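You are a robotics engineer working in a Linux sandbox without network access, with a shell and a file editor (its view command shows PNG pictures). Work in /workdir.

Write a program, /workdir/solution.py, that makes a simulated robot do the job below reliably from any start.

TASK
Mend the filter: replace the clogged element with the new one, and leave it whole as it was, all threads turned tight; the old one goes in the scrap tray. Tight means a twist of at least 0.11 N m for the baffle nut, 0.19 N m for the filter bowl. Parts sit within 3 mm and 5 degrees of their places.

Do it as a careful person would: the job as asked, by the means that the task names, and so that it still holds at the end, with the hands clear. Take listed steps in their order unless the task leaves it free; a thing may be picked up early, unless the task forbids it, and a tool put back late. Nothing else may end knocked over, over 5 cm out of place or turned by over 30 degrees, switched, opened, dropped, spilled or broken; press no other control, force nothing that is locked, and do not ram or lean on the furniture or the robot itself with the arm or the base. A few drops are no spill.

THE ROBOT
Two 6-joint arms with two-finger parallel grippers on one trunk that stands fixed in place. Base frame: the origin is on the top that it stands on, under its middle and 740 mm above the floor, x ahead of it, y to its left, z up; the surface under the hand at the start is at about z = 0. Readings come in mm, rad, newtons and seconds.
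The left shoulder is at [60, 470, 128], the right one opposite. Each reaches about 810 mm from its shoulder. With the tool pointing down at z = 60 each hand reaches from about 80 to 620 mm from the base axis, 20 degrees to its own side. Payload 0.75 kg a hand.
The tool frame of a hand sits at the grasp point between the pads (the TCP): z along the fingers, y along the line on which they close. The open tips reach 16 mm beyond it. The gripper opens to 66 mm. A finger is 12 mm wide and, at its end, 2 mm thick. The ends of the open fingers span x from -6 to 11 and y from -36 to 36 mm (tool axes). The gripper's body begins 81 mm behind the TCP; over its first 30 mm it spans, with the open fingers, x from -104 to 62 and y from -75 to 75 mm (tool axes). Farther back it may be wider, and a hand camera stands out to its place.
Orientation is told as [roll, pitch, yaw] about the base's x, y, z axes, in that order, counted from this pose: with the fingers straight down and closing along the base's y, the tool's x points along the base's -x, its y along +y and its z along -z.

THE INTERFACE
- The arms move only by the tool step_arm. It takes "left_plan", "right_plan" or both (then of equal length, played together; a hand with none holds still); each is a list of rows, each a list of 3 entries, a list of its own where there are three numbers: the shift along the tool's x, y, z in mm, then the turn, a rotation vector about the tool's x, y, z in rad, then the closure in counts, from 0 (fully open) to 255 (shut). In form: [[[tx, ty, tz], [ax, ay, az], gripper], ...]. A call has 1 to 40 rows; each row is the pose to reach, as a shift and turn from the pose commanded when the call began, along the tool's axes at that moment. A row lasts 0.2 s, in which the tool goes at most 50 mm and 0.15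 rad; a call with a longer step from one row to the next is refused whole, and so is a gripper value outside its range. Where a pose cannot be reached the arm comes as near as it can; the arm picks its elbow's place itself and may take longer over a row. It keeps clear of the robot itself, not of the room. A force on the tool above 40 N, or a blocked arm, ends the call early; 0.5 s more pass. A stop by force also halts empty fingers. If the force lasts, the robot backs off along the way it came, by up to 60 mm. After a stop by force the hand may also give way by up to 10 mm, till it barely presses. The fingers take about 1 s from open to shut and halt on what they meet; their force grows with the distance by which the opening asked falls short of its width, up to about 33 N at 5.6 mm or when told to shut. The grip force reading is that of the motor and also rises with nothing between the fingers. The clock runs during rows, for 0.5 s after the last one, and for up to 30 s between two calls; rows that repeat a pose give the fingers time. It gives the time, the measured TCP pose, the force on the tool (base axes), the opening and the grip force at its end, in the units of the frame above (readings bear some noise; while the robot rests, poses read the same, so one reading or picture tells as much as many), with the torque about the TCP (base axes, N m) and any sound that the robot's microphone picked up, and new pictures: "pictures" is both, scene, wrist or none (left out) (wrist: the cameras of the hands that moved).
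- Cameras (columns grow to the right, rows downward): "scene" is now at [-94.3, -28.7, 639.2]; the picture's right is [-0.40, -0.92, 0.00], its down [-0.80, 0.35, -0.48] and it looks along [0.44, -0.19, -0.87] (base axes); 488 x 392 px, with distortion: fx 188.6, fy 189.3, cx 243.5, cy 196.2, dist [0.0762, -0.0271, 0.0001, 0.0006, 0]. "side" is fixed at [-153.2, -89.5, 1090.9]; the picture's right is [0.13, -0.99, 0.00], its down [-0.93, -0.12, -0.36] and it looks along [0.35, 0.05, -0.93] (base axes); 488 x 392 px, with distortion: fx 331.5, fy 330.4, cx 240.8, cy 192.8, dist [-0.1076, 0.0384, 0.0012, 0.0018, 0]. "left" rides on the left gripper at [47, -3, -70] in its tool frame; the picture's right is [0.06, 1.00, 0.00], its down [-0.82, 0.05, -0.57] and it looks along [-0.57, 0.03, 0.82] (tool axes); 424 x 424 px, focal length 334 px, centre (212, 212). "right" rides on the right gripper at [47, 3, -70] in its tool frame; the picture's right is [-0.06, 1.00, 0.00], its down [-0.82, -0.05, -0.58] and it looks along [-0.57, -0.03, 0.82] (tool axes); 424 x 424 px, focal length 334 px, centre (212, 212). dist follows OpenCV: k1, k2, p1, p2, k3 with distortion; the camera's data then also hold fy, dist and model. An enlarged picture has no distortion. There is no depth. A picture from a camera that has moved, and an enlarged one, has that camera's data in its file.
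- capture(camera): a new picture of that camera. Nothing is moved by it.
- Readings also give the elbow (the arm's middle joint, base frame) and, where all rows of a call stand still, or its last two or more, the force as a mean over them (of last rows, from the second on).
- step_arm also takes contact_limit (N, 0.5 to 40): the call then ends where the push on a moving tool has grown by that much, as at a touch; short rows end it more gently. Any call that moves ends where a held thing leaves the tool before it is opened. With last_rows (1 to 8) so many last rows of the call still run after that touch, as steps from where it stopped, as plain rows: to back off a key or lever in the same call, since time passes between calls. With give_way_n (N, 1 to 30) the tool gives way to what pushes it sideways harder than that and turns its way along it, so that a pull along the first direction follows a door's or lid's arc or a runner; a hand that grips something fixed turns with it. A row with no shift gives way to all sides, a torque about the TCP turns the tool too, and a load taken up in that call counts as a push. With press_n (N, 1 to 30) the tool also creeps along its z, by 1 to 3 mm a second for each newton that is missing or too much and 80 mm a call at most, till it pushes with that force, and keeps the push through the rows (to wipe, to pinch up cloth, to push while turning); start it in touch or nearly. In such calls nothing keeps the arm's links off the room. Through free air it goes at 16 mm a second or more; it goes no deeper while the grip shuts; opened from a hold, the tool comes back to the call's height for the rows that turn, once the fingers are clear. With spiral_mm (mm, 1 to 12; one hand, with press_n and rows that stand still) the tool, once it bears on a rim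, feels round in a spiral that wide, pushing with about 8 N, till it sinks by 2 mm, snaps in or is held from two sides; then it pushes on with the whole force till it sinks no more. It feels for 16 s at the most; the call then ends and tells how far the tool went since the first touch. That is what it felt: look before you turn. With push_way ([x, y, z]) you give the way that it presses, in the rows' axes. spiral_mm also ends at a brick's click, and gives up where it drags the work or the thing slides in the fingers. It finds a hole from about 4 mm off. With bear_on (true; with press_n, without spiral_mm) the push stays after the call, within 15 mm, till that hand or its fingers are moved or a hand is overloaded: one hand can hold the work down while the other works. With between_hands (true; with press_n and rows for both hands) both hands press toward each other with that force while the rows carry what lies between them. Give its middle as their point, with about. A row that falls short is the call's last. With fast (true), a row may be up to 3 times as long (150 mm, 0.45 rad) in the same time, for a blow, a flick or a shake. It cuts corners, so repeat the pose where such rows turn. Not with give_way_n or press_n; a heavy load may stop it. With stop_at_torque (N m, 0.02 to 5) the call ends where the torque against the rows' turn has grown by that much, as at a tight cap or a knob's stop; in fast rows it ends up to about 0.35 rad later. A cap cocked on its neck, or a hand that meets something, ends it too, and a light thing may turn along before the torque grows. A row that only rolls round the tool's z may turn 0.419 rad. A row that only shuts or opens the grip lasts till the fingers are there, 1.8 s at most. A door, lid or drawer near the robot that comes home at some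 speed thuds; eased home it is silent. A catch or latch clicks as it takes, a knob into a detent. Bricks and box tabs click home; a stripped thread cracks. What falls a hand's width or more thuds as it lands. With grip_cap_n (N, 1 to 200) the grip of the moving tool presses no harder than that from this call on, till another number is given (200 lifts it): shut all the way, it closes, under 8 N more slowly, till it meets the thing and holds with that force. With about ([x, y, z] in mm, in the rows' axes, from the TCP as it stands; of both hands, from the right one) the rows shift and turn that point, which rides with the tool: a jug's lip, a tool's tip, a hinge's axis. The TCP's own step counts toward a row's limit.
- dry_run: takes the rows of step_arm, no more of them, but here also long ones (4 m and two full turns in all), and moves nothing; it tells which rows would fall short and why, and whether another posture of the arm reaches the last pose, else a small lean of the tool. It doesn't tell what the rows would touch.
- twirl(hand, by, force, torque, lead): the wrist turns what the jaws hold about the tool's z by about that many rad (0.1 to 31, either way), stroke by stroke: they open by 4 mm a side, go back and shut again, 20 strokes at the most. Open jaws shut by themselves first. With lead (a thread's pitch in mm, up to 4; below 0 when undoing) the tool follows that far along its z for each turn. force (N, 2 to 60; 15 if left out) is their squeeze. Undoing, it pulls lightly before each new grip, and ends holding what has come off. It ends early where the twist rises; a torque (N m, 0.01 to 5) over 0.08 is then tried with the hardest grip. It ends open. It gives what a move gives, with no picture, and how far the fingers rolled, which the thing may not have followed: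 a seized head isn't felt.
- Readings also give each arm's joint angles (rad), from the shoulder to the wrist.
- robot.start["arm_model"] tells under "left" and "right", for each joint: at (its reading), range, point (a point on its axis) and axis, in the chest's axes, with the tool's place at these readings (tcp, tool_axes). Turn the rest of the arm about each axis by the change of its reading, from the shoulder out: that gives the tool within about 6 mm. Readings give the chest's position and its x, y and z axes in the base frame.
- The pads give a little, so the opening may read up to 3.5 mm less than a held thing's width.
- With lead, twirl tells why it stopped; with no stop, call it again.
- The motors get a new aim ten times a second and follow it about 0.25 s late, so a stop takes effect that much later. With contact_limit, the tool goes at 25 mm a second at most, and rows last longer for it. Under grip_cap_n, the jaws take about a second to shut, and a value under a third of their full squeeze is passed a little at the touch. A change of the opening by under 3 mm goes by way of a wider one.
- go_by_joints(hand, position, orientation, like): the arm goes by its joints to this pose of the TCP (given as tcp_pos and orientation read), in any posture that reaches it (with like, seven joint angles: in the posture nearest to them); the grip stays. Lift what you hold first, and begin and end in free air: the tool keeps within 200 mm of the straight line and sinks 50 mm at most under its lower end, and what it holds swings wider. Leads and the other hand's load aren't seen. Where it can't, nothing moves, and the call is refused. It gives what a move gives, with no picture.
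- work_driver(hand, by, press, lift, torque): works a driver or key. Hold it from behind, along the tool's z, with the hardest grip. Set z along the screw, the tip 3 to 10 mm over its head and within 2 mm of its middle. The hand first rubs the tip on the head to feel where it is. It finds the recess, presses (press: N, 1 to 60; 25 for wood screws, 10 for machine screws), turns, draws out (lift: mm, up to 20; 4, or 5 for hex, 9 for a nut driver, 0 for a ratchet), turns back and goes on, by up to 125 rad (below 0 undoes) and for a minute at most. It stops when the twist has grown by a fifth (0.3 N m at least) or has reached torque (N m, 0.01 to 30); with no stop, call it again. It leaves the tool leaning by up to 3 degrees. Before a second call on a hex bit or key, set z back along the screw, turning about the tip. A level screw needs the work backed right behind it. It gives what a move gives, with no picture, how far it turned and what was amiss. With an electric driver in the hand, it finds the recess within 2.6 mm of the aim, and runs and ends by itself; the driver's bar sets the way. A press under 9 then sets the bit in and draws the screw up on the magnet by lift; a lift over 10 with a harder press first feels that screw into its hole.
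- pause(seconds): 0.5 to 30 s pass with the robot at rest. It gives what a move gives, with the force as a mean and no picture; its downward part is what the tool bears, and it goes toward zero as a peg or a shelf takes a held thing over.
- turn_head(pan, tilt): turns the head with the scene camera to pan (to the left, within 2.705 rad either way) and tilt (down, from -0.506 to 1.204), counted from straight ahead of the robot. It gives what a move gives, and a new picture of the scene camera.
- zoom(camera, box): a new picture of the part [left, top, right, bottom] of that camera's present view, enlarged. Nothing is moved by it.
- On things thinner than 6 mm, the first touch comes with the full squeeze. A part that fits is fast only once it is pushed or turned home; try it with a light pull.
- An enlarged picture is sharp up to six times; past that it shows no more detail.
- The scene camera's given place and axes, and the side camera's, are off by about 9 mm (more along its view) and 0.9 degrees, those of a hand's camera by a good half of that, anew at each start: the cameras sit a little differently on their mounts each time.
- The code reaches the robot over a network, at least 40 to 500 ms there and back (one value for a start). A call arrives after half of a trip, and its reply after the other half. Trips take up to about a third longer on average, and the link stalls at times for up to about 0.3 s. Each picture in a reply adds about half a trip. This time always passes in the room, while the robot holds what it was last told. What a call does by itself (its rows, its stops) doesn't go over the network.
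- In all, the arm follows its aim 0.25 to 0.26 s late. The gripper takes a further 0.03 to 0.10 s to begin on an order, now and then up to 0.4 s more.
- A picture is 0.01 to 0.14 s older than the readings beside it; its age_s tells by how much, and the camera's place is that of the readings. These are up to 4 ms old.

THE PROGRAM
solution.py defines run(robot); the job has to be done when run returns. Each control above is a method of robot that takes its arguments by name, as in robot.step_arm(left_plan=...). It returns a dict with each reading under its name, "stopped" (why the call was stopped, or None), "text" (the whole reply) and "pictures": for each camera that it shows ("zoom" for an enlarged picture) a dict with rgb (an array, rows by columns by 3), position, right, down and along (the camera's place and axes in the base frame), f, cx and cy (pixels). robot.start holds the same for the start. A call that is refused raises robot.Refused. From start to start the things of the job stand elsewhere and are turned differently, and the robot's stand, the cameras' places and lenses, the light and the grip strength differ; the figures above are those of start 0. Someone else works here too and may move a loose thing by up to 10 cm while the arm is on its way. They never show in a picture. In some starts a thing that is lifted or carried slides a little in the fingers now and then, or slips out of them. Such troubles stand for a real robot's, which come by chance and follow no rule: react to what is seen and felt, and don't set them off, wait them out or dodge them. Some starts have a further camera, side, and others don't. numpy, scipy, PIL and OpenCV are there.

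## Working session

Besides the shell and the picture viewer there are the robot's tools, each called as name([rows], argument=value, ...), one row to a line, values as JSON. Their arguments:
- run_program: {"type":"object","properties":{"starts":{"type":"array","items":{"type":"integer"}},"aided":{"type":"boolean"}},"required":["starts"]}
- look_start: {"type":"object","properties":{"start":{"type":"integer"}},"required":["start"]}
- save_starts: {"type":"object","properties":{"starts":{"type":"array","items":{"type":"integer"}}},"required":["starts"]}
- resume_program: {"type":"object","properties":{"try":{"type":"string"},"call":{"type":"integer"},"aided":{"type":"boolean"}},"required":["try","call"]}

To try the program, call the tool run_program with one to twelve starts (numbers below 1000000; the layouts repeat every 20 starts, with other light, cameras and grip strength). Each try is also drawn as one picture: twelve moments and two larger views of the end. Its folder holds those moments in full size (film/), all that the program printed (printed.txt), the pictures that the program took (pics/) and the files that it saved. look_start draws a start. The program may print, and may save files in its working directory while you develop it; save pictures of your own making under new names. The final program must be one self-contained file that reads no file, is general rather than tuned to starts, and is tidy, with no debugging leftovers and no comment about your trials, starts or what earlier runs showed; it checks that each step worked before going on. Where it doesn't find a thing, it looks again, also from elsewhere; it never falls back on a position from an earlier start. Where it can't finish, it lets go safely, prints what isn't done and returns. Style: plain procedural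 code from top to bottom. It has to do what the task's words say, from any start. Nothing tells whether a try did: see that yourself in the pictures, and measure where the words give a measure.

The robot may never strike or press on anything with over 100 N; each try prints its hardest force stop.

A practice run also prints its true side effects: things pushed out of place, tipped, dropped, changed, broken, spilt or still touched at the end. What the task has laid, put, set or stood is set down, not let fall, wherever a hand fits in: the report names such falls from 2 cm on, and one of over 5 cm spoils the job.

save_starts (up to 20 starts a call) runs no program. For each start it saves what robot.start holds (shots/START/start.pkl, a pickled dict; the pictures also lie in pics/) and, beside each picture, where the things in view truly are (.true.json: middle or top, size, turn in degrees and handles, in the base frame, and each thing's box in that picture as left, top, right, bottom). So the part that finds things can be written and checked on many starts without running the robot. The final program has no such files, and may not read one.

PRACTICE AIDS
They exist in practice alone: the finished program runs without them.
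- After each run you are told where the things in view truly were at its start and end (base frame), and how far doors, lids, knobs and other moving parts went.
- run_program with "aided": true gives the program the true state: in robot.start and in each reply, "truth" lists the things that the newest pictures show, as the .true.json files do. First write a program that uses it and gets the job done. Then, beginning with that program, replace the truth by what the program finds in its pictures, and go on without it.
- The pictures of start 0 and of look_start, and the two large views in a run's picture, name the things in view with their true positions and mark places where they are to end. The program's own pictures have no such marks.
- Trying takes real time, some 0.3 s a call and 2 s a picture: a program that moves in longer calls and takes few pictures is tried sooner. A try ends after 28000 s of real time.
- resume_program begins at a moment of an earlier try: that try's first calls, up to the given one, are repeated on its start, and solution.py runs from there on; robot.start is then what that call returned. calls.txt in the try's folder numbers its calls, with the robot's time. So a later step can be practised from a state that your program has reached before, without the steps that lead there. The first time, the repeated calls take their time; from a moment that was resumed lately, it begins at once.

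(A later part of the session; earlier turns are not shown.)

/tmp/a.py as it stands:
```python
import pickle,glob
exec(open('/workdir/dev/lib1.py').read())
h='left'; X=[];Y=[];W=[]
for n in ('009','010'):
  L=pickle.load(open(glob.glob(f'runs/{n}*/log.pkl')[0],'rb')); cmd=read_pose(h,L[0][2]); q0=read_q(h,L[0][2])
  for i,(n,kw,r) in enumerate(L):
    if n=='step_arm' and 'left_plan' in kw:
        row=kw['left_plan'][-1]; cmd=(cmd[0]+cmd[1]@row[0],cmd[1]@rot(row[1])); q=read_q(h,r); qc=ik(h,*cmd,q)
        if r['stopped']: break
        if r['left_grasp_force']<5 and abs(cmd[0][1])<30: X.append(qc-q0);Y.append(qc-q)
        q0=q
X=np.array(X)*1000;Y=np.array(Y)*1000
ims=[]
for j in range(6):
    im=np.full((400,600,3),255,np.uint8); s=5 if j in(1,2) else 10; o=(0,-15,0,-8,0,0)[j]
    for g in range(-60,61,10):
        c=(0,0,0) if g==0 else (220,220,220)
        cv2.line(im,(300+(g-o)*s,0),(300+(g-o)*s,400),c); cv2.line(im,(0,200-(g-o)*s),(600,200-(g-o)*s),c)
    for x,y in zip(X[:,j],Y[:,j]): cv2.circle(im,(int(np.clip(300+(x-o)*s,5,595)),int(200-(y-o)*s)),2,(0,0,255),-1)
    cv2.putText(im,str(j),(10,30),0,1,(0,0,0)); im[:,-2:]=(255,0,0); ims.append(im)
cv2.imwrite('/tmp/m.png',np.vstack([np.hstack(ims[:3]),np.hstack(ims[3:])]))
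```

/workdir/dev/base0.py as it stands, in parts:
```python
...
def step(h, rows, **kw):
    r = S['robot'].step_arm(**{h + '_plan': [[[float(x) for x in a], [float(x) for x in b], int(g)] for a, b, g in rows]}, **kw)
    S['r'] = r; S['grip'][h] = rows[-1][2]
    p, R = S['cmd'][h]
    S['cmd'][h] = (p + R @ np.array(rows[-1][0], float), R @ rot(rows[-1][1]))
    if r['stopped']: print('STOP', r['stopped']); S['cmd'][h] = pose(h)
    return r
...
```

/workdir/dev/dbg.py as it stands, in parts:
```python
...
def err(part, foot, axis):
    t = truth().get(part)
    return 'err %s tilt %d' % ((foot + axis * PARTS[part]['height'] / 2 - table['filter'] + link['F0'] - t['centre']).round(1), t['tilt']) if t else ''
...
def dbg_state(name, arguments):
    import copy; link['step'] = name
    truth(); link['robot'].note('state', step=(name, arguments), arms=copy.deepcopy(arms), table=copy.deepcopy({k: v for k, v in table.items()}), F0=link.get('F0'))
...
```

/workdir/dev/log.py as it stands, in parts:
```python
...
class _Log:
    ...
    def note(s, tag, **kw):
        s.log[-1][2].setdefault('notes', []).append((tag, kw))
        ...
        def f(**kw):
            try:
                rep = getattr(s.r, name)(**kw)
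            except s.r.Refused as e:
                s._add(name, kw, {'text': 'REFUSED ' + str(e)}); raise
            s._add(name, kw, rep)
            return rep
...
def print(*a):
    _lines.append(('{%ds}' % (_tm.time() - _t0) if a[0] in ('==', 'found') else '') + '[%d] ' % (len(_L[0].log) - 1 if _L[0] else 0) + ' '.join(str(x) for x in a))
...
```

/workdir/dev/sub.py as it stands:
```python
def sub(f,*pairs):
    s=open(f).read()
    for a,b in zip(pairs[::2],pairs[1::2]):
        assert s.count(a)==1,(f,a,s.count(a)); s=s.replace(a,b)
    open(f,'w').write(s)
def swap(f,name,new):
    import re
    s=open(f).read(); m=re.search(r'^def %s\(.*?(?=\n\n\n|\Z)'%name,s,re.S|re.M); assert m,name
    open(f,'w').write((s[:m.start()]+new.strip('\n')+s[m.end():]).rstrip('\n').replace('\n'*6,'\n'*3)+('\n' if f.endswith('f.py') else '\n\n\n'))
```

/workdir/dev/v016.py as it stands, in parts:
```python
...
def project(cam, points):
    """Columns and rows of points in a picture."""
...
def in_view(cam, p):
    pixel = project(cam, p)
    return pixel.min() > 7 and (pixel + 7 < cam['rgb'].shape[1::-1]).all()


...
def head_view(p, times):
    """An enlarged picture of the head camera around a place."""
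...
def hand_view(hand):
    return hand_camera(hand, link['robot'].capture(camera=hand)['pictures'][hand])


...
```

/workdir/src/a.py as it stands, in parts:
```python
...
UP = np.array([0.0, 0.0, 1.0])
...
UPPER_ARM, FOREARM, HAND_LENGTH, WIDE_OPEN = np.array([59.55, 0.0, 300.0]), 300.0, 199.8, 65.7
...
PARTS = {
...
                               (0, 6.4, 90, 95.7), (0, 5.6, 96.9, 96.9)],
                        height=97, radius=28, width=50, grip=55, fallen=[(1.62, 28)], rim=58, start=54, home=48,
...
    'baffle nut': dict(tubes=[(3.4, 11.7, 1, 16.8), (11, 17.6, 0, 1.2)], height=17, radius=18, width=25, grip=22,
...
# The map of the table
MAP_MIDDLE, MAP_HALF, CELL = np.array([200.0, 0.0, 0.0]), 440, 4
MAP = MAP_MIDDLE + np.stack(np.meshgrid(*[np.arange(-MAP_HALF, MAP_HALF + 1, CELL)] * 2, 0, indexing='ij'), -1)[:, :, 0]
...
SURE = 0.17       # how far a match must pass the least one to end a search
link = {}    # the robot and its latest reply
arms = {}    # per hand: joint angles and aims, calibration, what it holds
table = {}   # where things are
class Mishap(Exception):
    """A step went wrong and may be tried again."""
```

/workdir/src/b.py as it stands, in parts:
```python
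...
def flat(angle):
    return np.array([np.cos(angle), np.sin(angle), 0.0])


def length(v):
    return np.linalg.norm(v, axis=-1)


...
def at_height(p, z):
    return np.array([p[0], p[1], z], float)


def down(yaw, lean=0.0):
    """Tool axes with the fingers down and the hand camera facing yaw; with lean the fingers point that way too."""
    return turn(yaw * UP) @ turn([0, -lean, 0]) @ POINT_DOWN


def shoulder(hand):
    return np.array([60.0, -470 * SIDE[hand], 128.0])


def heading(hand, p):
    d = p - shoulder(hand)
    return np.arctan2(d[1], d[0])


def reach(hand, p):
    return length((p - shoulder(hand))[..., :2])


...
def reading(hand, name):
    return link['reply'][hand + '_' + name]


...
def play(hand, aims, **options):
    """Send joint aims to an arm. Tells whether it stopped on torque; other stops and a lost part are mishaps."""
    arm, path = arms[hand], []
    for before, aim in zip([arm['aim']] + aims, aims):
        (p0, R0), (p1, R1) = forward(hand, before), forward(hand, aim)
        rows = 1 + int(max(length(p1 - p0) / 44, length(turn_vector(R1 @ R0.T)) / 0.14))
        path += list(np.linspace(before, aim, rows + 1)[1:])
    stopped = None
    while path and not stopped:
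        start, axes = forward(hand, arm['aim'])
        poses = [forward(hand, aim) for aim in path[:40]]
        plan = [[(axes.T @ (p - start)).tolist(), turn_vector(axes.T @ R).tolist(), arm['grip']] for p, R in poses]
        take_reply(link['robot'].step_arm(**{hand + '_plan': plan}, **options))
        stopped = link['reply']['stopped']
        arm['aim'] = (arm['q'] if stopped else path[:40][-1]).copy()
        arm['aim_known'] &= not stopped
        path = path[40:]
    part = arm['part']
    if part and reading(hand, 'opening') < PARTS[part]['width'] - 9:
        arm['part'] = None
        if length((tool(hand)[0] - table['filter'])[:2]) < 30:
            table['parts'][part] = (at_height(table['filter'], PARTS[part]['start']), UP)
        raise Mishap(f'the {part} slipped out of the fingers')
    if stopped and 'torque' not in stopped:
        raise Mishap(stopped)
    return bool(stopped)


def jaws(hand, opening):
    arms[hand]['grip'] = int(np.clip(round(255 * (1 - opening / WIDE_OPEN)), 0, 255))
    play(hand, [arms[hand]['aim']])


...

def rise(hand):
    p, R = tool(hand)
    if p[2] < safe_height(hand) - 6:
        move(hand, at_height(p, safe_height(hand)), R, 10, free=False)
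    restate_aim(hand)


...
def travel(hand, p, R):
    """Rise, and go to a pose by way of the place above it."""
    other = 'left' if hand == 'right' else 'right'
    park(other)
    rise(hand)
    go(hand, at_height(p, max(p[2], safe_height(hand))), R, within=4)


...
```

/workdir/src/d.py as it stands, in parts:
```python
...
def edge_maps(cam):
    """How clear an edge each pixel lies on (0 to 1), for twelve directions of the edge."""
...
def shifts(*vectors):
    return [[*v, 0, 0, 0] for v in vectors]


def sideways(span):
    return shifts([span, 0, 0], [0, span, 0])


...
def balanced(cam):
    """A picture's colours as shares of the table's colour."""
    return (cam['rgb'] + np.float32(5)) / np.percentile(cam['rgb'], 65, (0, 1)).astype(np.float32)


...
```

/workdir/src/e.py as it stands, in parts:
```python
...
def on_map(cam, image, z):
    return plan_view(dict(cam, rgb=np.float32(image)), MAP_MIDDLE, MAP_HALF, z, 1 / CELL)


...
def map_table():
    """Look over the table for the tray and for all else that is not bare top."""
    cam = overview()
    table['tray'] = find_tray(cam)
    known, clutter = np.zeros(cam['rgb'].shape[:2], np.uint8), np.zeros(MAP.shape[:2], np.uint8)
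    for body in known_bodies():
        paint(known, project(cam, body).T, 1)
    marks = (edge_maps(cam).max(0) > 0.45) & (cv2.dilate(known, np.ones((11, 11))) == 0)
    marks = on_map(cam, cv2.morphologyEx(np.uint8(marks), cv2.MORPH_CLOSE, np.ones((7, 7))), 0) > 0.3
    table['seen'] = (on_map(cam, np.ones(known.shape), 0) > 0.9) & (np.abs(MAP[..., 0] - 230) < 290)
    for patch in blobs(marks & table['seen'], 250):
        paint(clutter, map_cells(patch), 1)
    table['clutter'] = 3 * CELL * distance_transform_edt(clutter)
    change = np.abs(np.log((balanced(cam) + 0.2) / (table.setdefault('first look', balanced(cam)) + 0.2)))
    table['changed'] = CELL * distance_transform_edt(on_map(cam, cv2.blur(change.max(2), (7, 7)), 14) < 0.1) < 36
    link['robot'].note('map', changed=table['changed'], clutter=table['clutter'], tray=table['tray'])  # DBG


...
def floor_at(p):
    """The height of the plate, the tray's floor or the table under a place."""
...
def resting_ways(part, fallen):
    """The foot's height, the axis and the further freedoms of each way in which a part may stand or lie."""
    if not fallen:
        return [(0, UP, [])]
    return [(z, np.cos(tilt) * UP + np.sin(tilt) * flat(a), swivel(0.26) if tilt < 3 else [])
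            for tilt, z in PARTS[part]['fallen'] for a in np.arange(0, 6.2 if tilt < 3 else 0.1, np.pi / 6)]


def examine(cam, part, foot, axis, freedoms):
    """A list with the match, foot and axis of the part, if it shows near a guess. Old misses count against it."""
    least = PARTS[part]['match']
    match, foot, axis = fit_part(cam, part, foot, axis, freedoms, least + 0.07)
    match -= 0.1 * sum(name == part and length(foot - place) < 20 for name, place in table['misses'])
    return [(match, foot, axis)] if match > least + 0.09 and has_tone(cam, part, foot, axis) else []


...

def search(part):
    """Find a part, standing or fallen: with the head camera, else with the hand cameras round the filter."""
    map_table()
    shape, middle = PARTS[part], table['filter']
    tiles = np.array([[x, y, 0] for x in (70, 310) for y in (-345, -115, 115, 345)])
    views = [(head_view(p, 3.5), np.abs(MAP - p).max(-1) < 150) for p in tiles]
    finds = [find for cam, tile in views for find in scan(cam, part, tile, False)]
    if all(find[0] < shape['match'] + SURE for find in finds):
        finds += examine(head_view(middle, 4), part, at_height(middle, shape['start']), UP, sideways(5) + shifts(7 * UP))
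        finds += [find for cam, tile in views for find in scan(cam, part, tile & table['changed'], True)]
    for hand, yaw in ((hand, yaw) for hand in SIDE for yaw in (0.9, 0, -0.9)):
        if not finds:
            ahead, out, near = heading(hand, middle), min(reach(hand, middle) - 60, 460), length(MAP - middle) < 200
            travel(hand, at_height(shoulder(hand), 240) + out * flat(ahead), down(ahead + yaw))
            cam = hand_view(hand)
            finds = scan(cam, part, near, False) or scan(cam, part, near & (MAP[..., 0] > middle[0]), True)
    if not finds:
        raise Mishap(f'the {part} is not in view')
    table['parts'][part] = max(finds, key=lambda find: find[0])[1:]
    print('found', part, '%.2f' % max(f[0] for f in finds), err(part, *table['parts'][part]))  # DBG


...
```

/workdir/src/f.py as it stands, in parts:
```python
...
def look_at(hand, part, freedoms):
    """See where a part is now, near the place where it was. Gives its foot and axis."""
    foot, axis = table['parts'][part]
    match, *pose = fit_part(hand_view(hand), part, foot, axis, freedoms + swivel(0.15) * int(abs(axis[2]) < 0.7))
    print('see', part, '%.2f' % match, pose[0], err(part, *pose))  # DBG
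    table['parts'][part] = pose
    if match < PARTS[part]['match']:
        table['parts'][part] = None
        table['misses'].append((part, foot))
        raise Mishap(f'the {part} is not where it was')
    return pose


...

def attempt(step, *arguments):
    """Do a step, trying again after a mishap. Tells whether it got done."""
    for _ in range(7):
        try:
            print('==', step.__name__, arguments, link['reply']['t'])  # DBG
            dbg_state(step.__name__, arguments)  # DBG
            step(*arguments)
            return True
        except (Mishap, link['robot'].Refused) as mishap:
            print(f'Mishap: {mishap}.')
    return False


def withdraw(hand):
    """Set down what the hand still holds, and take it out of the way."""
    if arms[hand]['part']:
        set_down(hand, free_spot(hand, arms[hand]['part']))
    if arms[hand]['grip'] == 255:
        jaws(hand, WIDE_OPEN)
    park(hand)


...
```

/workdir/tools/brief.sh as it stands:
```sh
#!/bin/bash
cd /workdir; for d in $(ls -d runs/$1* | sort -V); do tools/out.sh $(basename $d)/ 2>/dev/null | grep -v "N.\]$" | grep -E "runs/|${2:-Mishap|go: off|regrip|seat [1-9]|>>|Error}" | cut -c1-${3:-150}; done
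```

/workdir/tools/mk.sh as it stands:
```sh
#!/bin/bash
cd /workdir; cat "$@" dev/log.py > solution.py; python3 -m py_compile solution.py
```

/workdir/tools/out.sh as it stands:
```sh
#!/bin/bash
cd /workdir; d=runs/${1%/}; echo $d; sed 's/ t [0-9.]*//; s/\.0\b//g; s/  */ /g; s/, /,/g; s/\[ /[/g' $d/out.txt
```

```bash
cd /workdir; cp solution.py dev/v017.py; tools/out.sh 017_start19 | sed -n '/== scrap/,$p' | head -9 | cut -c1-130; tools/brief.sh 017 "Mishap|DROP|found|seat [1-9]|Error" 110 | grep -v slipped | awk '{k=$2 $3 $4 $5 $6 $7; if (k!=p) print; p=k}'
```

```text
{497s}[222] == scrap ('clogged element',) 466.3
[222] grasp clogged element ['0.06 right -0 0','0.14 right -0 -0.2']
[227] see clogged element 0.69 [168.09 7.76 58. ] err [-0.6 -0.2 0. ] tilt 0
[229] see clogged element 0.69 [168.52 7.07 58. ] err [-0.2 -0.8 0. ] tilt 0
[231] see clogged element 0.71 [168.49 7.04 58. ] err [-0.2 -0.9 0. ] tilt 0
[234] DROP clogged element [0.15 0.34 116.47]
[236] DROP -> ([164,0],-84,0,58)
[237] Mishap: the clogged element slipped out of the fingers.
{519s}[237] == scrap ('clogged element',) 489.6
[107] DROP filter bowl [-1.54 87.19 206.15]
[109] DROP -> ([216,206],4,93,-15)
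{428s}[122] found filter bowl 0.58 err [0.2 0.2 -1.4] tilt 93
{812s}[312] found new element 0.79 err [-0.1 0.2 0. ] tilt 0
[488] DROP filter bowl [-145.14 169.23 98.72]
[490] DROP -> ([72,170],12,0,1)
[518] Mishap: the filter bowl is not in view.
runs/017_start3
[239] DROP clogged element [-34.26 -50.55 170.82]
[241] DROP -> ([312,-307],84,90,-5)
{595s}[255] found clogged element 0.71 err [-2.4 0.2 -0. ] tilt 90
{673s}[294] found new element 0.66 err [-1.3 0.6 0. ] tilt 0
[305] DROP new element [-0.23 -9.73 175.91]
[307] DROP -> ([274,-372],-12,0,0)
[317] Mishap: the new element is not where it was.
{722s}[329] found new element 0.73 err [-2.1 0.6 0. ] tilt 0
runs/017_start12
[208] DROP baffle nut [-1.29 2.37 149.34]
[210] DROP -> ([194,232],-17,0,0)
[217] Mishap: the baffle nut is not where it was.
{525s}[229] found baffle nut 0.79 err [-2.4 -3.1 -0.5] tilt 0
[262] DROP clogged element [-28.36 -168.42 175.73]
[264] DROP -> ([185,-68],-79,0,4)
{609s}[276] found clogged element 0.68 err [2.4 2.7 0. ] tilt 0
{621s}[285] found new element 0.74 err [3. 1.2 0. ] tilt 0
runs/017_start14
[237] DROP clogged element [0.2 0.33 129.02]
[239] DROP -> ([214,50],-91,0,58)
{615s}[278] found new element 0.70 err [0.7 -3.1 0. ] tilt 0
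[283] Mishap: the new element is not where it was.
{639s}[295] found new element 0.71 err [-0.8 -3.4 0. ] tilt 0
[338] DROP baffle nut [-167.09 84.28 176.02]
[340] DROP -> ([46,133],-72,0,0)
{719s}[352] found baffle nut 0.77 err [3.2 -2.8 -0.5] tilt 0
runs/017_start15
[120] Mishap: stopped in row 17 (left hand): the force on the tool passed its limit at 43 N (the readings are 
[121] Mishap: stopped in row 5 (left hand): the held thing left the tool; the commanded pose is now the measur
[135] DROP filter bowl [-1.41 1.47 168.62]
[137] DROP -> ([314,50],82,0,54)
[291] DROP clogged element [-29.58 -59.48 173.53]
[293] DROP -> ([583,-245],-42,0,0)
{755s}[310] found clogged element 0.48 err [-264.6 343.4 4. ] tilt 0
[315] Mishap: the clogged element is not where it was.
{2580s}[457] found new element 0.68 err [1.6 1.2 0. ] tilt 0
{3024s}[627] found filter bowl 0.53 err [-3.7 -0.6 -1.4] tilt 93
runs/017_start16
[214] DROP baffle nut [-128.84 29.21 175.89]
[216] DROP -> ([126,117],-10,0,0)
{472s}[228] found baffle nut 0.81 err [2.9 0.4 -0.5] tilt 0
[281] Mishap: the clogged element is not where it was.
{582s}[292] found clogged element 0.58 err [-0.9 5.3 0. ] tilt 0
{594s}[301] found new element 0.69 err [2.7 -0.7 0. ] tilt 0
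[355] DROP baffle nut [-97.73 25.99 179.41]
[357] DROP -> ([166,124],-153,0,0)
{688s}[369] found baffle nut 0.81 err [2. -0. -0.5] tilt 0
runs/017_start17
[116] DROP filter bowl [-80.78 59.9 209.47]
[118] DROP -> ([9,316],21,93,-10)
{377s}[131] found filter bowl 0.43 err [-5.7 -1.2 -1.4] tilt 93
{811s}[321] found new element 0.75 err [-0.9 0.5 0. ] tilt 0
[326] Mishap: the new element is not where it was.
{837s}[338] found new element 0.71 err [-0.5 2.2 0. ] tilt 0
[379] DROP baffle nut [2.05 218.14 93. ]
[381] DROP -> ([215,267],-6,0,0)
{915s}[394] found baffle nut 0.74 err [-2.8 0.8 -0.5] tilt 0
runs/017_start18
[110] DROP filter bowl [-86.14 12.05 208. ]
[112] DROP -> ([-59,124],-95,93,-15)
[139] Mishap: the filter bowl is not in view.
runs/017_start19
[234] DROP clogged element [0.15 0.34 116.47]
[236] DROP -> ([164,0],-84,0,58)
[238] Mishap: stopped in row 6 (right hand): the force on the tool passed its limit at 51 N (the readings are 
[239] Mishap: stopped in row 4 (right hand): the force on the tool passed its limit at 47 N (the readings are 
```

```bash
cd /workdir && python - <<'E'
exec(open('dev/sub.py').read())
sub('src/a.py',"np.array([200.0, 0.0, 0.0]), 440, 4","np.array([200.0, 0.0, 0.0]), 560, 4")
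sub('src/b.py',"if part and reading(hand, 'opening') < PARTS[part]['width'] - 9:","if part and reading(hand, 'opening') < 9:",
'''def rise(hand):
''','''def rise(hand):
    """Go up into free air. Fingers that are shut on no known load open first."""
    if arms[hand]['grip'] == 255 and not arms[hand]['part']:
        jaws(hand, WIDE_OPEN)
''')
sub('src/f.py',"""    if arms[hand]['grip'] == 255:
        jaws(hand, WIDE_OPEN)
""","")
swap('src/f.py','attempt','''
def attempt(step, *arguments):
    """Do a step, trying again after a mishap unless it keeps coming back. Tells whether it got done."""
    mishaps = []
    while len(mishaps) < 9 and max(map(mishaps.count, mishaps), default=0) < 3:
        try:
            print('==', step.__name__, arguments, link['reply']['t'])  # DBG
            dbg_state(step.__name__, arguments)  # DBG
            step(*arguments)
            return True
        except (Mishap, link['robot'].Refused) as mishap:
            print(f'Mishap: {mishap}.')
            mishaps.append(str(mishap))
    return False
''')
sub('src/f.py',"f'the {part} is not where it was'","f'the {part} is no longer at {foot.round()}'")
sub('src/e.py','''    change = np.abs(np.log((balanced(cam) + 0.2) / (table.setdefault('first look', balanced(cam)) + 0.2)))
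    table['changed'] = CELL * distance_transform_edt(on_map(cam, cv2.blur(change.max(2), (7, 7)), 14) < 0.1) < 36
    link['robot'].note('map', changed=table['changed'],''',"    link['robot'].note('map',")
swap('src/e.py','scan','''
def scan(cam, part, area, fallen):
    """The matches of a part in a picture, for one piece after another of an area of the map."""
    half = PARTS[part]['height'] / 2
    edges = np.argwhere(edge_maps(cam).max(0) > 0.4)[:, ::-1]
    for p in MAP[::14, ::14][area[::14, ::14]]:
        near = length(edges - project(cam, p + 15 * UP)) < 45 * cam['f'] / length(p - cam['position'])
        if not in_view(cam, p) or near.sum() < 30:
            continue
        finds = []
        for floor in {floor_at(p + 35 * flat(a)) for a in range(6)}:
            for z, axis, freedoms in resting_ways(part, fallen):
                for find in examine(cam, part, at_height(p - half * axis, floor + z), axis, sideways(30) + freedoms):
                    middle = at_height(find[1] + half * find[2], 0)
                    if floor_at(middle) == floor and length(middle - table['filter']) > 40:
                        finds.append(find)
        yield finds


def around(area, margin):
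    return cv2.dilate(np.uint8(area), np.ones((2 * margin // CELL + 1,) * 2)) > 0


def changes():
    """The area of the map that looks different from how it did at first."""
    cam = link['robot'].capture(camera='scene')['pictures']['scene']
    change = np.log((balanced(cam) + 0.2) / (balanced(table['head']) + 0.2))
    change = cv2.blur(np.abs(cv2.blur(change, (2, 2))).max(2), (3, 3))
    link['robot'].note('change', change=change)  # DBG
    return around(on_map(cam, change, 14) > 0.1, 28)


def sightings(part):
    """Lists of a part's matches, the likeliest places first: by the head camera, then by the hand cameras."""
    middle, changed, strange = table['filter'], changes(), around(table['clutter'] > 0, 28) | ~table['seen']
    reachable = (np.minimum(reach('left', MAP), reach('right', MAP)) > 130) & (length(MAP - MAP_MIDDLE) < 540)
    bare, views = table['seen'] & (table['clutter'] < 130), {}
    for area, fallen in ((bare | changed, False), (changed & strange, True), (changed & ~strange, True)):
        for tile in sorted(((x, y, 0) for x in (-40, 200, 440, 680) for y in range(-480, 481, 240)), key=lambda p: length(p - middle)):
            wanted = area & reachable & (np.abs(MAP - tile + 1).max(-1) < 120)
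            if wanted[::14, ::14].any():
                if tile not in views:
                    views[tile] = head_view(tile, 3.5)
                yield from scan(views[tile], part, wanted, fallen)
        if not fallen:
            seated = at_height(middle, PARTS[part]['start'])
            yield examine(head_view(middle, 4), part, seated, UP, sideways(5) + shifts(7 * UP))
    for hand, yaw in ((hand, yaw) for hand in SIDE for yaw in (0.9, -0.9)):
        ahead, out = heading(hand, middle), min(reach(hand, middle) - 60, 460)
        travel(hand, at_height(shoulder(hand), 240) + out * flat(ahead), down(ahead + yaw))
        cam = hand_view(hand)
        yield from scan(cam, part, bare & (length(MAP - middle) < 200), False)
        yield from scan(cam, part, length(MAP - middle - [70, 0, 0]) < 60, True)
''')
swap('src/e.py','search','''
def search(part):
    """Find a part, standing or fallen."""
    map_table()
    finds = []
    for more in sightings(part):
        finds = sorted(finds + more, key=lambda find: -find[0])
        if finds and finds[0][0] > PARTS[part]['match'] + SURE:
            break
    if not finds:
        raise Mishap(f'the {part} is not in view')
    table['parts'][part] = finds[0][1:]
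    print('found', part, ['%.2f' % f[0] for f in finds[:3]], err(part, *table['parts'][part]))  # DBG
''')
E
tools/out.sh 017_start17 | awk -F'[][]' '$2>=131 && $2<=172' | grep -v restate | cut -c1-120; python tools/calls.py 017_start15 118 121 bowl | cut -c1-150
```

```text
[131] scan filter bowl True ['0.43 err [-5.7 -1.2 -1.4] tilt 93','0.43 err [-5.7 -1.2 -1.4] tilt 93']
{377s}[131] found filter bowl 0.43 err [-5.7 -1.2 -1.4] tilt 93
[131] grasp filter bowl ['3.24 left 4.3 0.7','4.00 left 7.5 -0.6']
[135] see filter bowl 0.45 [-13.79 362.01 28. ] err [-0. 1. -1.4] tilt 93
[137] see filter bowl 0.53 [-14.34 363.49 28. ] err [-0.9 2.3 -1.4] tilt 93
[140] see filter bowl 0.36 [-14.76 364.67 28. ] err [-1.3 3.5 -1.4] tilt 93
[144] load 0.51 [-40.03 -0. 38.84] tilt 43.9 err [0.3 1.9 -0.3] tilt 13
[146] load 0.49 [-40.03 0. 38.88] tilt 43.9 err [-0.8 2.3 0.7] tilt 13
[151] down p [-156. 108.3 61.3] Fz 7.2 Tz -0.06 op 48.5 22.1 
[155] see filter bowl 0.56 [68.85 164.66 0. ] err [-0.2 1.3 -0.5] tilt 0
[155] grasp filter bowl ['0.00 left -0 0','0.09 left 0.3 -0.2']
[158] see filter bowl 0.48 [68.58 163.93 0. ] err [-0.4 0.6 -0.5] tilt 0
[160] see filter bowl 0.49 [68.52 164.3 0. ] err [-0.5 0.9 -0.5] tilt 0
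[162] see filter bowl 0.43 [67.95 163.83 0. ] err [-1.1 0.5 -0.5] tilt 0
[166] load 0.61 [0.11 0. 53.07] tilt 0.3 err [1.4 1.2 1. ] tilt 0
[168] load 0.60 [0.18 -0. 53.15] tilt 0.3 err [-0.8 1.2 1. ] tilt 0
[172] down p [-147.2 106.7 54.2] Fz 9 Tz -0.03 op 49.1 20.3 
118 l 2 g 3 [313,42.9,106.4] yaw 2.73 F [0.2,-0.9,1.7] Tz 0.01 op 65.0 0.0  [('fil',[314,50,103.0],-58,0)]
119 l 1 g 255 [313.1,42.9,106.2] yaw 2.731 F [-0.2,1.5,5.4] Tz 0.01 op 50.0 22.0  [('fil',[314,50,103.0],-59,0)]
120 l 24 g 255 [320.1,65.1,105.7] yaw -1.833 F [-2.8,2.3,0.2] Tz 0.0 op 39.3 22.7 stopped in row 17 (left hand): the force on the tool passed  [('fil'
121 l 8 g 255 [323.2,67.9,140.0] yaw -1.832 F [0.6,-1.8,14.0] Tz 0.0 op 0.3 13.8 stopped in row 5 (left hand): the held thing left the tool;  [('fil',
```

```bash
cd /workdir && wc src/*.py && cat tools/build.sh
```

```text
   65   625  3852 src/a.py
  245  1194  9291 src/b.py
  172  1140  8633 src/c.py
  100   718  5084 src/d.py
  302  2020 14800 src/e.py
  342  1809 14719 src/f.py
 1226  7506 56379 total
#!/bin/bash
cd /workdir; tools/mk.sh src/*.py dev/dbg.py "$@"
```

```bash
cd /workdir && cat src/a.py src/b.py
```

```text
"""Mend the air filter: bowl off, nut off, clogged element to the scrap tray, new element in, nut and bowl on.

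Lengths are in mm, angles in rad. The head camera maps the table. Each arm then calibrates itself and its
camera on the filter's base plate, so that cameras and fingers agree on all places. Parts are found, on the
table and in the fingers, by fitting their outlines.
"""
import cv2
import numpy as np
from scipy.ndimage import distance_transform_edt, map_coordinates
from scipy.optimize import least_squares
from scipy.spatial.transform import Rotation

# The robot
SIDE = {'left': -1.0, 'right': 1.0}
UP = np.array([0.0, 0.0, 1.0])
POINT_DOWN = np.diag([-1.0, 1.0, -1.0])
UPPER_ARM, FOREARM, HAND_LENGTH, WIDE_OPEN = np.array([59.55, 0.0, 300.0]), 300.0, 199.8, 65.7
TRUNK = (((0, 0, 0), (0, 0, 55), 56), ((0, 0, 0), (0, 0, 135), 42), ((0, 0, 135), (-110, 0, 450), 28))   # ends and radius
# How far a joint's aim must lie from where the joint is to stop, when it turns back and when it turns forth.
FRICTION_LEAD = np.array([[-2, -14, -7, -2, -3, -2], [2, 6, 5, 2, 3, 2]]) / 1000
# Spread of what is calibrated: six joint offsets, the camera's shift and turn, the plate's shift and turn.
CALIBRATION_SPREAD = np.array([.015, .015, .015, .05, .05, .05, 3, 3, 7, .006, .006, .006, 15, 15, 1.5, .03])

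# The filter
SCREWS = np.array([[a * 43.3, b * 56.3, 9.0] for a in (-1, 1) for b in (-1, 1)])
KNOB = np.array([0.0, 0.0, 141.0])
FILTER_BOXES = ((50, 65, 9), (31, 31, 48), (12, 48, 40), (20, 20, 58), (5, 5, 106))   # half sizes and height
TRAY_BOX, TRAY_FLOOR, PLATE_TOP = (65, 50, 30), 4, 8
# tubes: a part's pieces, as inner radius, outer radius and two heights over its foot; a clear wall has one radius.
# grip: the TCP's height over its foot.  fallen: its tilt and its foot's height in the ways that it can lie.
# rim, start, home: its foot's height when it misses its seat, when it rests on it, and when it is screwed down.
# tight: the least torque asked, in N m.  match: the least match of its outline that counts as seen.
# tone: the ring (radius, height) on which its colour is read, and the ranges of its warmth and lightness.
ELEMENT = dict(tubes=[(8.6, 14, 0, 35.7)], height=36, radius=14, width=28, grip=25, fallen=[(1.571, 14)],
               rim=66, start=58, home=58, match=0.37)
PARTS = {
    'filter bowl': dict(tubes=[(22.3, 27.8, 0, 18), (0, 26.1, 18.1, 18.1), (25.9, 25.9, 19, 70), (0, 4.8, 84, 89.9),
                               (0, 6.4, 90, 95.7), (0, 5.6, 96.9, 96.9)],
                        height=97, radius=28, width=50, grip=55, fallen=[(1.62, 28)], rim=58, start=54, home=48,
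                        pitch=2, tight=0.19, match=0.25, tone=((2, 95), (0.3, 3), (0, 3))),
    'baffle nut': dict(tubes=[(3.4, 11.7, 1, 16.8), (11, 17.6, 0, 1.2)], height=17, radius=18, width=25, grip=22,
                       fallen=[(1.9, 16.6), (np.pi, 17)], rim=106, start=100, home=94,
                       pitch=1, tight=0.11, match=0.37, tone=((8, 12), (-0.3, 0.3), (0, 0.65))),
    'clogged element': dict(ELEMENT, tone=((11.3, 34), (0.3, 3), (0, 1))),
    'new element': dict(ELEMENT, tone=((11.3, 34), (-0.3, 0.3), (0.75, 3))),
}
BOWL, NUT, OLD, NEW = PARTS

# The map of the table
MAP_MIDDLE, MAP_HALF, CELL = np.array([200.0, 0.0, 0.0]), 560, 4
MAP = MAP_MIDDLE + np.stack(np.meshgrid(*[np.arange(-MAP_HALF, MAP_HALF + 1, CELL)] * 2, 0, indexing='ij'), -1)[:, :, 0]

STROKE = 2.8      # how far the wrist rolls between two grips
MOST_LEAN = 0.65  # how far the hand may lean when it sets a part down
SURE = 0.17       # how far a match must pass the least one to end a search

link = {}    # the robot and its latest reply
arms = {}    # per hand: joint angles and aims, calibration, what it holds
table = {}   # where things are


class Mishap(Exception):
    """A step went wrong and may be tried again."""


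# ---------------------------------------------------------------- geometry

def turn(vector):
    return cv2.Rodrigues(np.asarray(vector, float))[0]


def turn_vector(R):
    return Rotation.from_matrix(R).as_rotvec()


def flat(angle):
    return np.array([np.cos(angle), np.sin(angle), 0.0])


def length(v):
    return np.linalg.norm(v, axis=-1)


def unit(v):
    return v / (length(v)[..., None] + 1e-9)


def at_height(p, z):
    return np.array([p[0], p[1], z], float)


def down(yaw, lean=0.0):
    """Tool axes with the fingers down and the hand camera facing yaw; with lean the fingers point that way too."""
    return turn(yaw * UP) @ turn([0, -lean, 0]) @ POINT_DOWN


def shoulder(hand):
    return np.array([60.0, -470 * SIDE[hand], 128.0])


def heading(hand, p):
    d = p - shoulder(hand)
    return np.arctan2(d[1], d[0])


def reach(hand, p):
    return length((p - shoulder(hand))[..., :2])


def forward(hand, q):
    """The tool's place and axes at joint angles q."""
    upper = turn(q[0] * UP) @ turn([0, q[1], 0])
    fore = upper @ turn([0, q[2], 0])
    R = fore @ turn(q[3] * UP) @ turn([0, q[4], 0]) @ turn(q[5] * UP)
    return shoulder(hand) + upper @ UPPER_ARM + FOREARM * fore[:, 2] + HAND_LENGTH * R[:, 2], R


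def inverse(hand, p, R):
    """The joint angles for a tool pose; the arm is stretched toward a pose that is too far."""
    x, y, z = wrist = p - HAND_LENGTH * R[:, 2] - shoulder(hand)
    upper, crook = length(UPPER_ARM), np.arctan2(UPPER_ARM[0], UPPER_ARM[2])
    bend = np.arccos(np.clip((wrist @ wrist - upper ** 2 - FOREARM ** 2) / (2 * upper * FOREARM), -1, 0.997))
    waist = np.arctan2(y, x)
    lift = np.arctan2(np.hypot(x, y), z) - np.arctan2(FOREARM * np.sin(bend), upper + FOREARM * np.cos(bend))
    fore = turn(waist * UP) @ turn([0, lift + bend, 0])
    return np.r_[waist, lift - crook, bend + crook, Rotation.from_matrix(fore.T @ R).as_euler('ZYZ')]


def tool(hand, q=None, cal=None):
    """Where the tool truly is, now or at the joint readings q."""
    cal = arms[hand]['cal'] if cal is None else cal
    p, R = forward(hand, (arms[hand]['q'] if q is None else q) + cal[:6])
    return p + cal[12:15], R


def joints_for(hand, p, R):
    """The joint readings at which the tool truly has this pose."""
    cal = arms[hand]['cal']
    return inverse(hand, p - cal[12:15], R) - cal[:6]


# ---------------------------------------------------------------- moving

def take_reply(reply):
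    link['reply'] = reply
    for hand in SIDE:
        R = Rotation.from_euler('xyz', reading(hand, 'orientation')).as_matrix() @ POINT_DOWN
        arms[hand]['q'] = inverse(hand, np.array(reading(hand, 'tcp_pos')), R)
    dbg_reply(reply)  # DBG


def reading(hand, name):
    return link['reply'][hand + '_' + name]


def connect(robot):
    link['robot'] = robot
    table.clear()
    for hand in SIDE:
        arms[hand] = dict(cal=np.zeros(16), lead=FRICTION_LEAD.copy(), grip=0, part=None)
    take_reply(robot.pause(seconds=0.5))
    for arm in arms.values():
        arm.update(aim=arm['q'].copy(), aim_known=False)


def restate_aim(hand):
    """Rows count from the commanded pose, which a stop leaves unknown: command it outright, in free air."""
    arm = arms[hand]
    if not arm['aim_known']:
        p, R = forward(hand, arm['q'])
        angles = Rotation.from_matrix(R @ POINT_DOWN).as_euler('xyz')
        arm.update(aim=arm['q'].copy(), aim_known=True)
        take_reply(link['robot'].go_by_joints(hand=hand, position=p.tolist(), orientation=angles.tolist(),
                                              like=list(reading(hand, 'joint angles'))))
        print('restate', hand, (arm['q'] - arm['aim']) * 1000)  # DBG


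def play(hand, aims, **options):
    """Send joint aims to an arm. Tells whether it stopped on torque; other stops and a lost part are mishaps."""
    arm, path = arms[hand], []
    for before, aim in zip([arm['aim']] + aims, aims):
        (p0, R0), (p1, R1) = forward(hand, before), forward(hand, aim)
        rows = 1 + int(max(length(p1 - p0) / 44, length(turn_vector(R1 @ R0.T)) / 0.14))
        path += list(np.linspace(before, aim, rows + 1)[1:])
    stopped = None
    while path and not stopped:
        start, axes = forward(hand, arm['aim'])
        poses = [forward(hand, aim) for aim in path[:40]]
        plan = [[(axes.T @ (p - start)).tolist(), turn_vector(axes.T @ R).tolist(), arm['grip']] for p, R in poses]
        take_reply(link['robot'].step_arm(**{hand + '_plan': plan}, **options))
        stopped = link['reply']['stopped']
        arm['aim'] = (arm['q'] if stopped else path[:40][-1]).copy()
        arm['aim_known'] &= not stopped
        path = path[40:]
    part = arm['part']
    if part and reading(hand, 'opening') < 9:
        arm['part'] = None
        if length((tool(hand)[0] - table['filter'])[:2]) < 30:
            table['parts'][part] = (at_height(table['filter'], PARTS[part]['start']), UP)
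        raise Mishap(f'the {part} slipped out of the fingers')
    if stopped and 'torque' not in stopped:
        raise Mishap(stopped)
    return bool(stopped)


def jaws(hand, opening):
    arms[hand]['grip'] = int(np.clip(round(255 * (1 - opening / WIDE_OPEN)), 0, 255))
    play(hand, [arms[hand]['aim']])


def nudge(hand, joints, by):
    """Shift the aims of some joints and leave the others as they are."""
    aim = arms[hand]['aim'].copy()
    aim[joints] += by
    play(hand, [aim, aim])


def move(hand, p, R, step=30, free=True, **options):
    """Go straight to a pose, leading each joint by its friction. Moves in free air refine the leads."""
    arm = arms[hand]
    start, first, lead = tool(hand)[0], arm['q'], arm['lead']
    change = joints_for(hand, p, R) - first
    rows = 1 + int(max(length(p - start) / step, np.abs(change).max() / 0.125))
    goal, way, aims = first, np.zeros(6), []
    for share in np.arange(1, rows + 1) / rows:
        q = joints_for(hand, start + (p - start) * share, tool(hand, first + change * share)[1])
        turns = np.abs(q - goal) > 0.0015
        way, goal = np.where(turns, np.sign(q - goal), way), np.where(turns, q, goal)
        aims.append(goal + lead.mean(0) + way * (lead[1] - lead[0]) / 2)
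    stopped = play(hand, aims + aims[-1:], **options)
    link['robot'].note('drive', hand=hand, q0=first, goal=goal, way=way, aim=arm['aim'], q=arm['q'], free=free, n=rows)  # DBG
    if free and 'out of reach' not in link['reply']['text']:
        short = np.clip(goal - arm['q'], -0.01, 0.01)
        lead += short * np.where(way == [[-1], [1]], 0.4, [0.25, 0, 0, 0.3, 0.25, 0.3])
    return stopped


def go(hand, p, R, step=30, within=1.2):
    """Go to a pose and correct what friction leaves."""
    for _ in range(5):
        move(hand, p, R, step)
        at, axes = tool(hand)
        if length((at - p) * [1, 1, 0.7]) < within and length(turn_vector(R @ axes.T)) < 0.015 * within:
            return
    print('go: off', hand, at - p, within)  # DBG
    if length(at - p) > 4 * within:
        raise Mishap(f'the {hand} hand did not get to its place')


def centre(hand, point, target):
    """Bring a point that rides with the tool over a target, by the wrist alone: its steps are the finest."""
    for _ in range(10):
        poses = [tool(hand, arms[hand]['q'] + d) for d in (0, 0.001 * np.eye(6)[3], 0.001 * np.eye(6)[4])]
        at, *shifted = [(p + R @ point)[:2] for p, R in poses]
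        if length(target[:2] - at) < 0.4:
            break
        by = 0.001 * np.linalg.solve((shifted - at).T, target[:2] - at)
        nudge(hand, [3, 4], np.clip(0.8 * by, -0.01, 0.01))
    print('centre', _, target[:2] - at)  # DBG


def touch_down(hand):
    """Sink by the shoulder alone, which keeps the way straight, until the load bears on something."""
    step = 1.6 / reach(hand, tool(hand)[0])
    for _ in range(20):
        z = tool(hand)[0][2]
        nudge(hand, 1, step)
        if reading(hand, 'contact_force')[2] > 7 and tool(hand)[0][2] > z - 0.7:
            return


def ease(hand):
    """Stop pressing."""
    arm = arms[hand]
    play(hand, [arm['q'] + arm['lead'].mean(0)])


def rise(hand):
    """Go up into free air. Fingers that are shut on no known load open first."""
    if arms[hand]['grip'] == 255 and not arms[hand]['part']:
        jaws(hand, WIDE_OPEN)
    p, R = tool(hand)
    if p[2] < safe_height(hand) - 6:
        move(hand, at_height(p, safe_height(hand)), R, 10, free=False)
    restate_aim(hand)


def safe_height(hand):
    """The TCP's height at which the fingers and their load pass over the filter, even if the load slides."""
    return 212 if arms[hand]['part'] == BOWL else 178


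def travel(hand, p, R):
    """Rise, and go to a pose by way of the place above it."""
    other = 'left' if hand == 'right' else 'right'
    park(other)
    rise(hand)
    go(hand, at_height(p, max(p[2], safe_height(hand))), R, within=4)


def park(hand):
    """Take a hand out of the way and out of the head camera's view."""
    home = np.array([260.0, -430 * SIDE[hand], 315.0])
    if length(tool(hand)[0] - home) > 50:
        rise(hand)
        ahead = heading(hand, tool(hand)[0])
        move(hand, at_height(shoulder(hand), 315) + min(reach(hand, tool(hand)[0]), 300) * flat(ahead), down(ahead))
        move(hand, home, down(heading(hand, home)))
```

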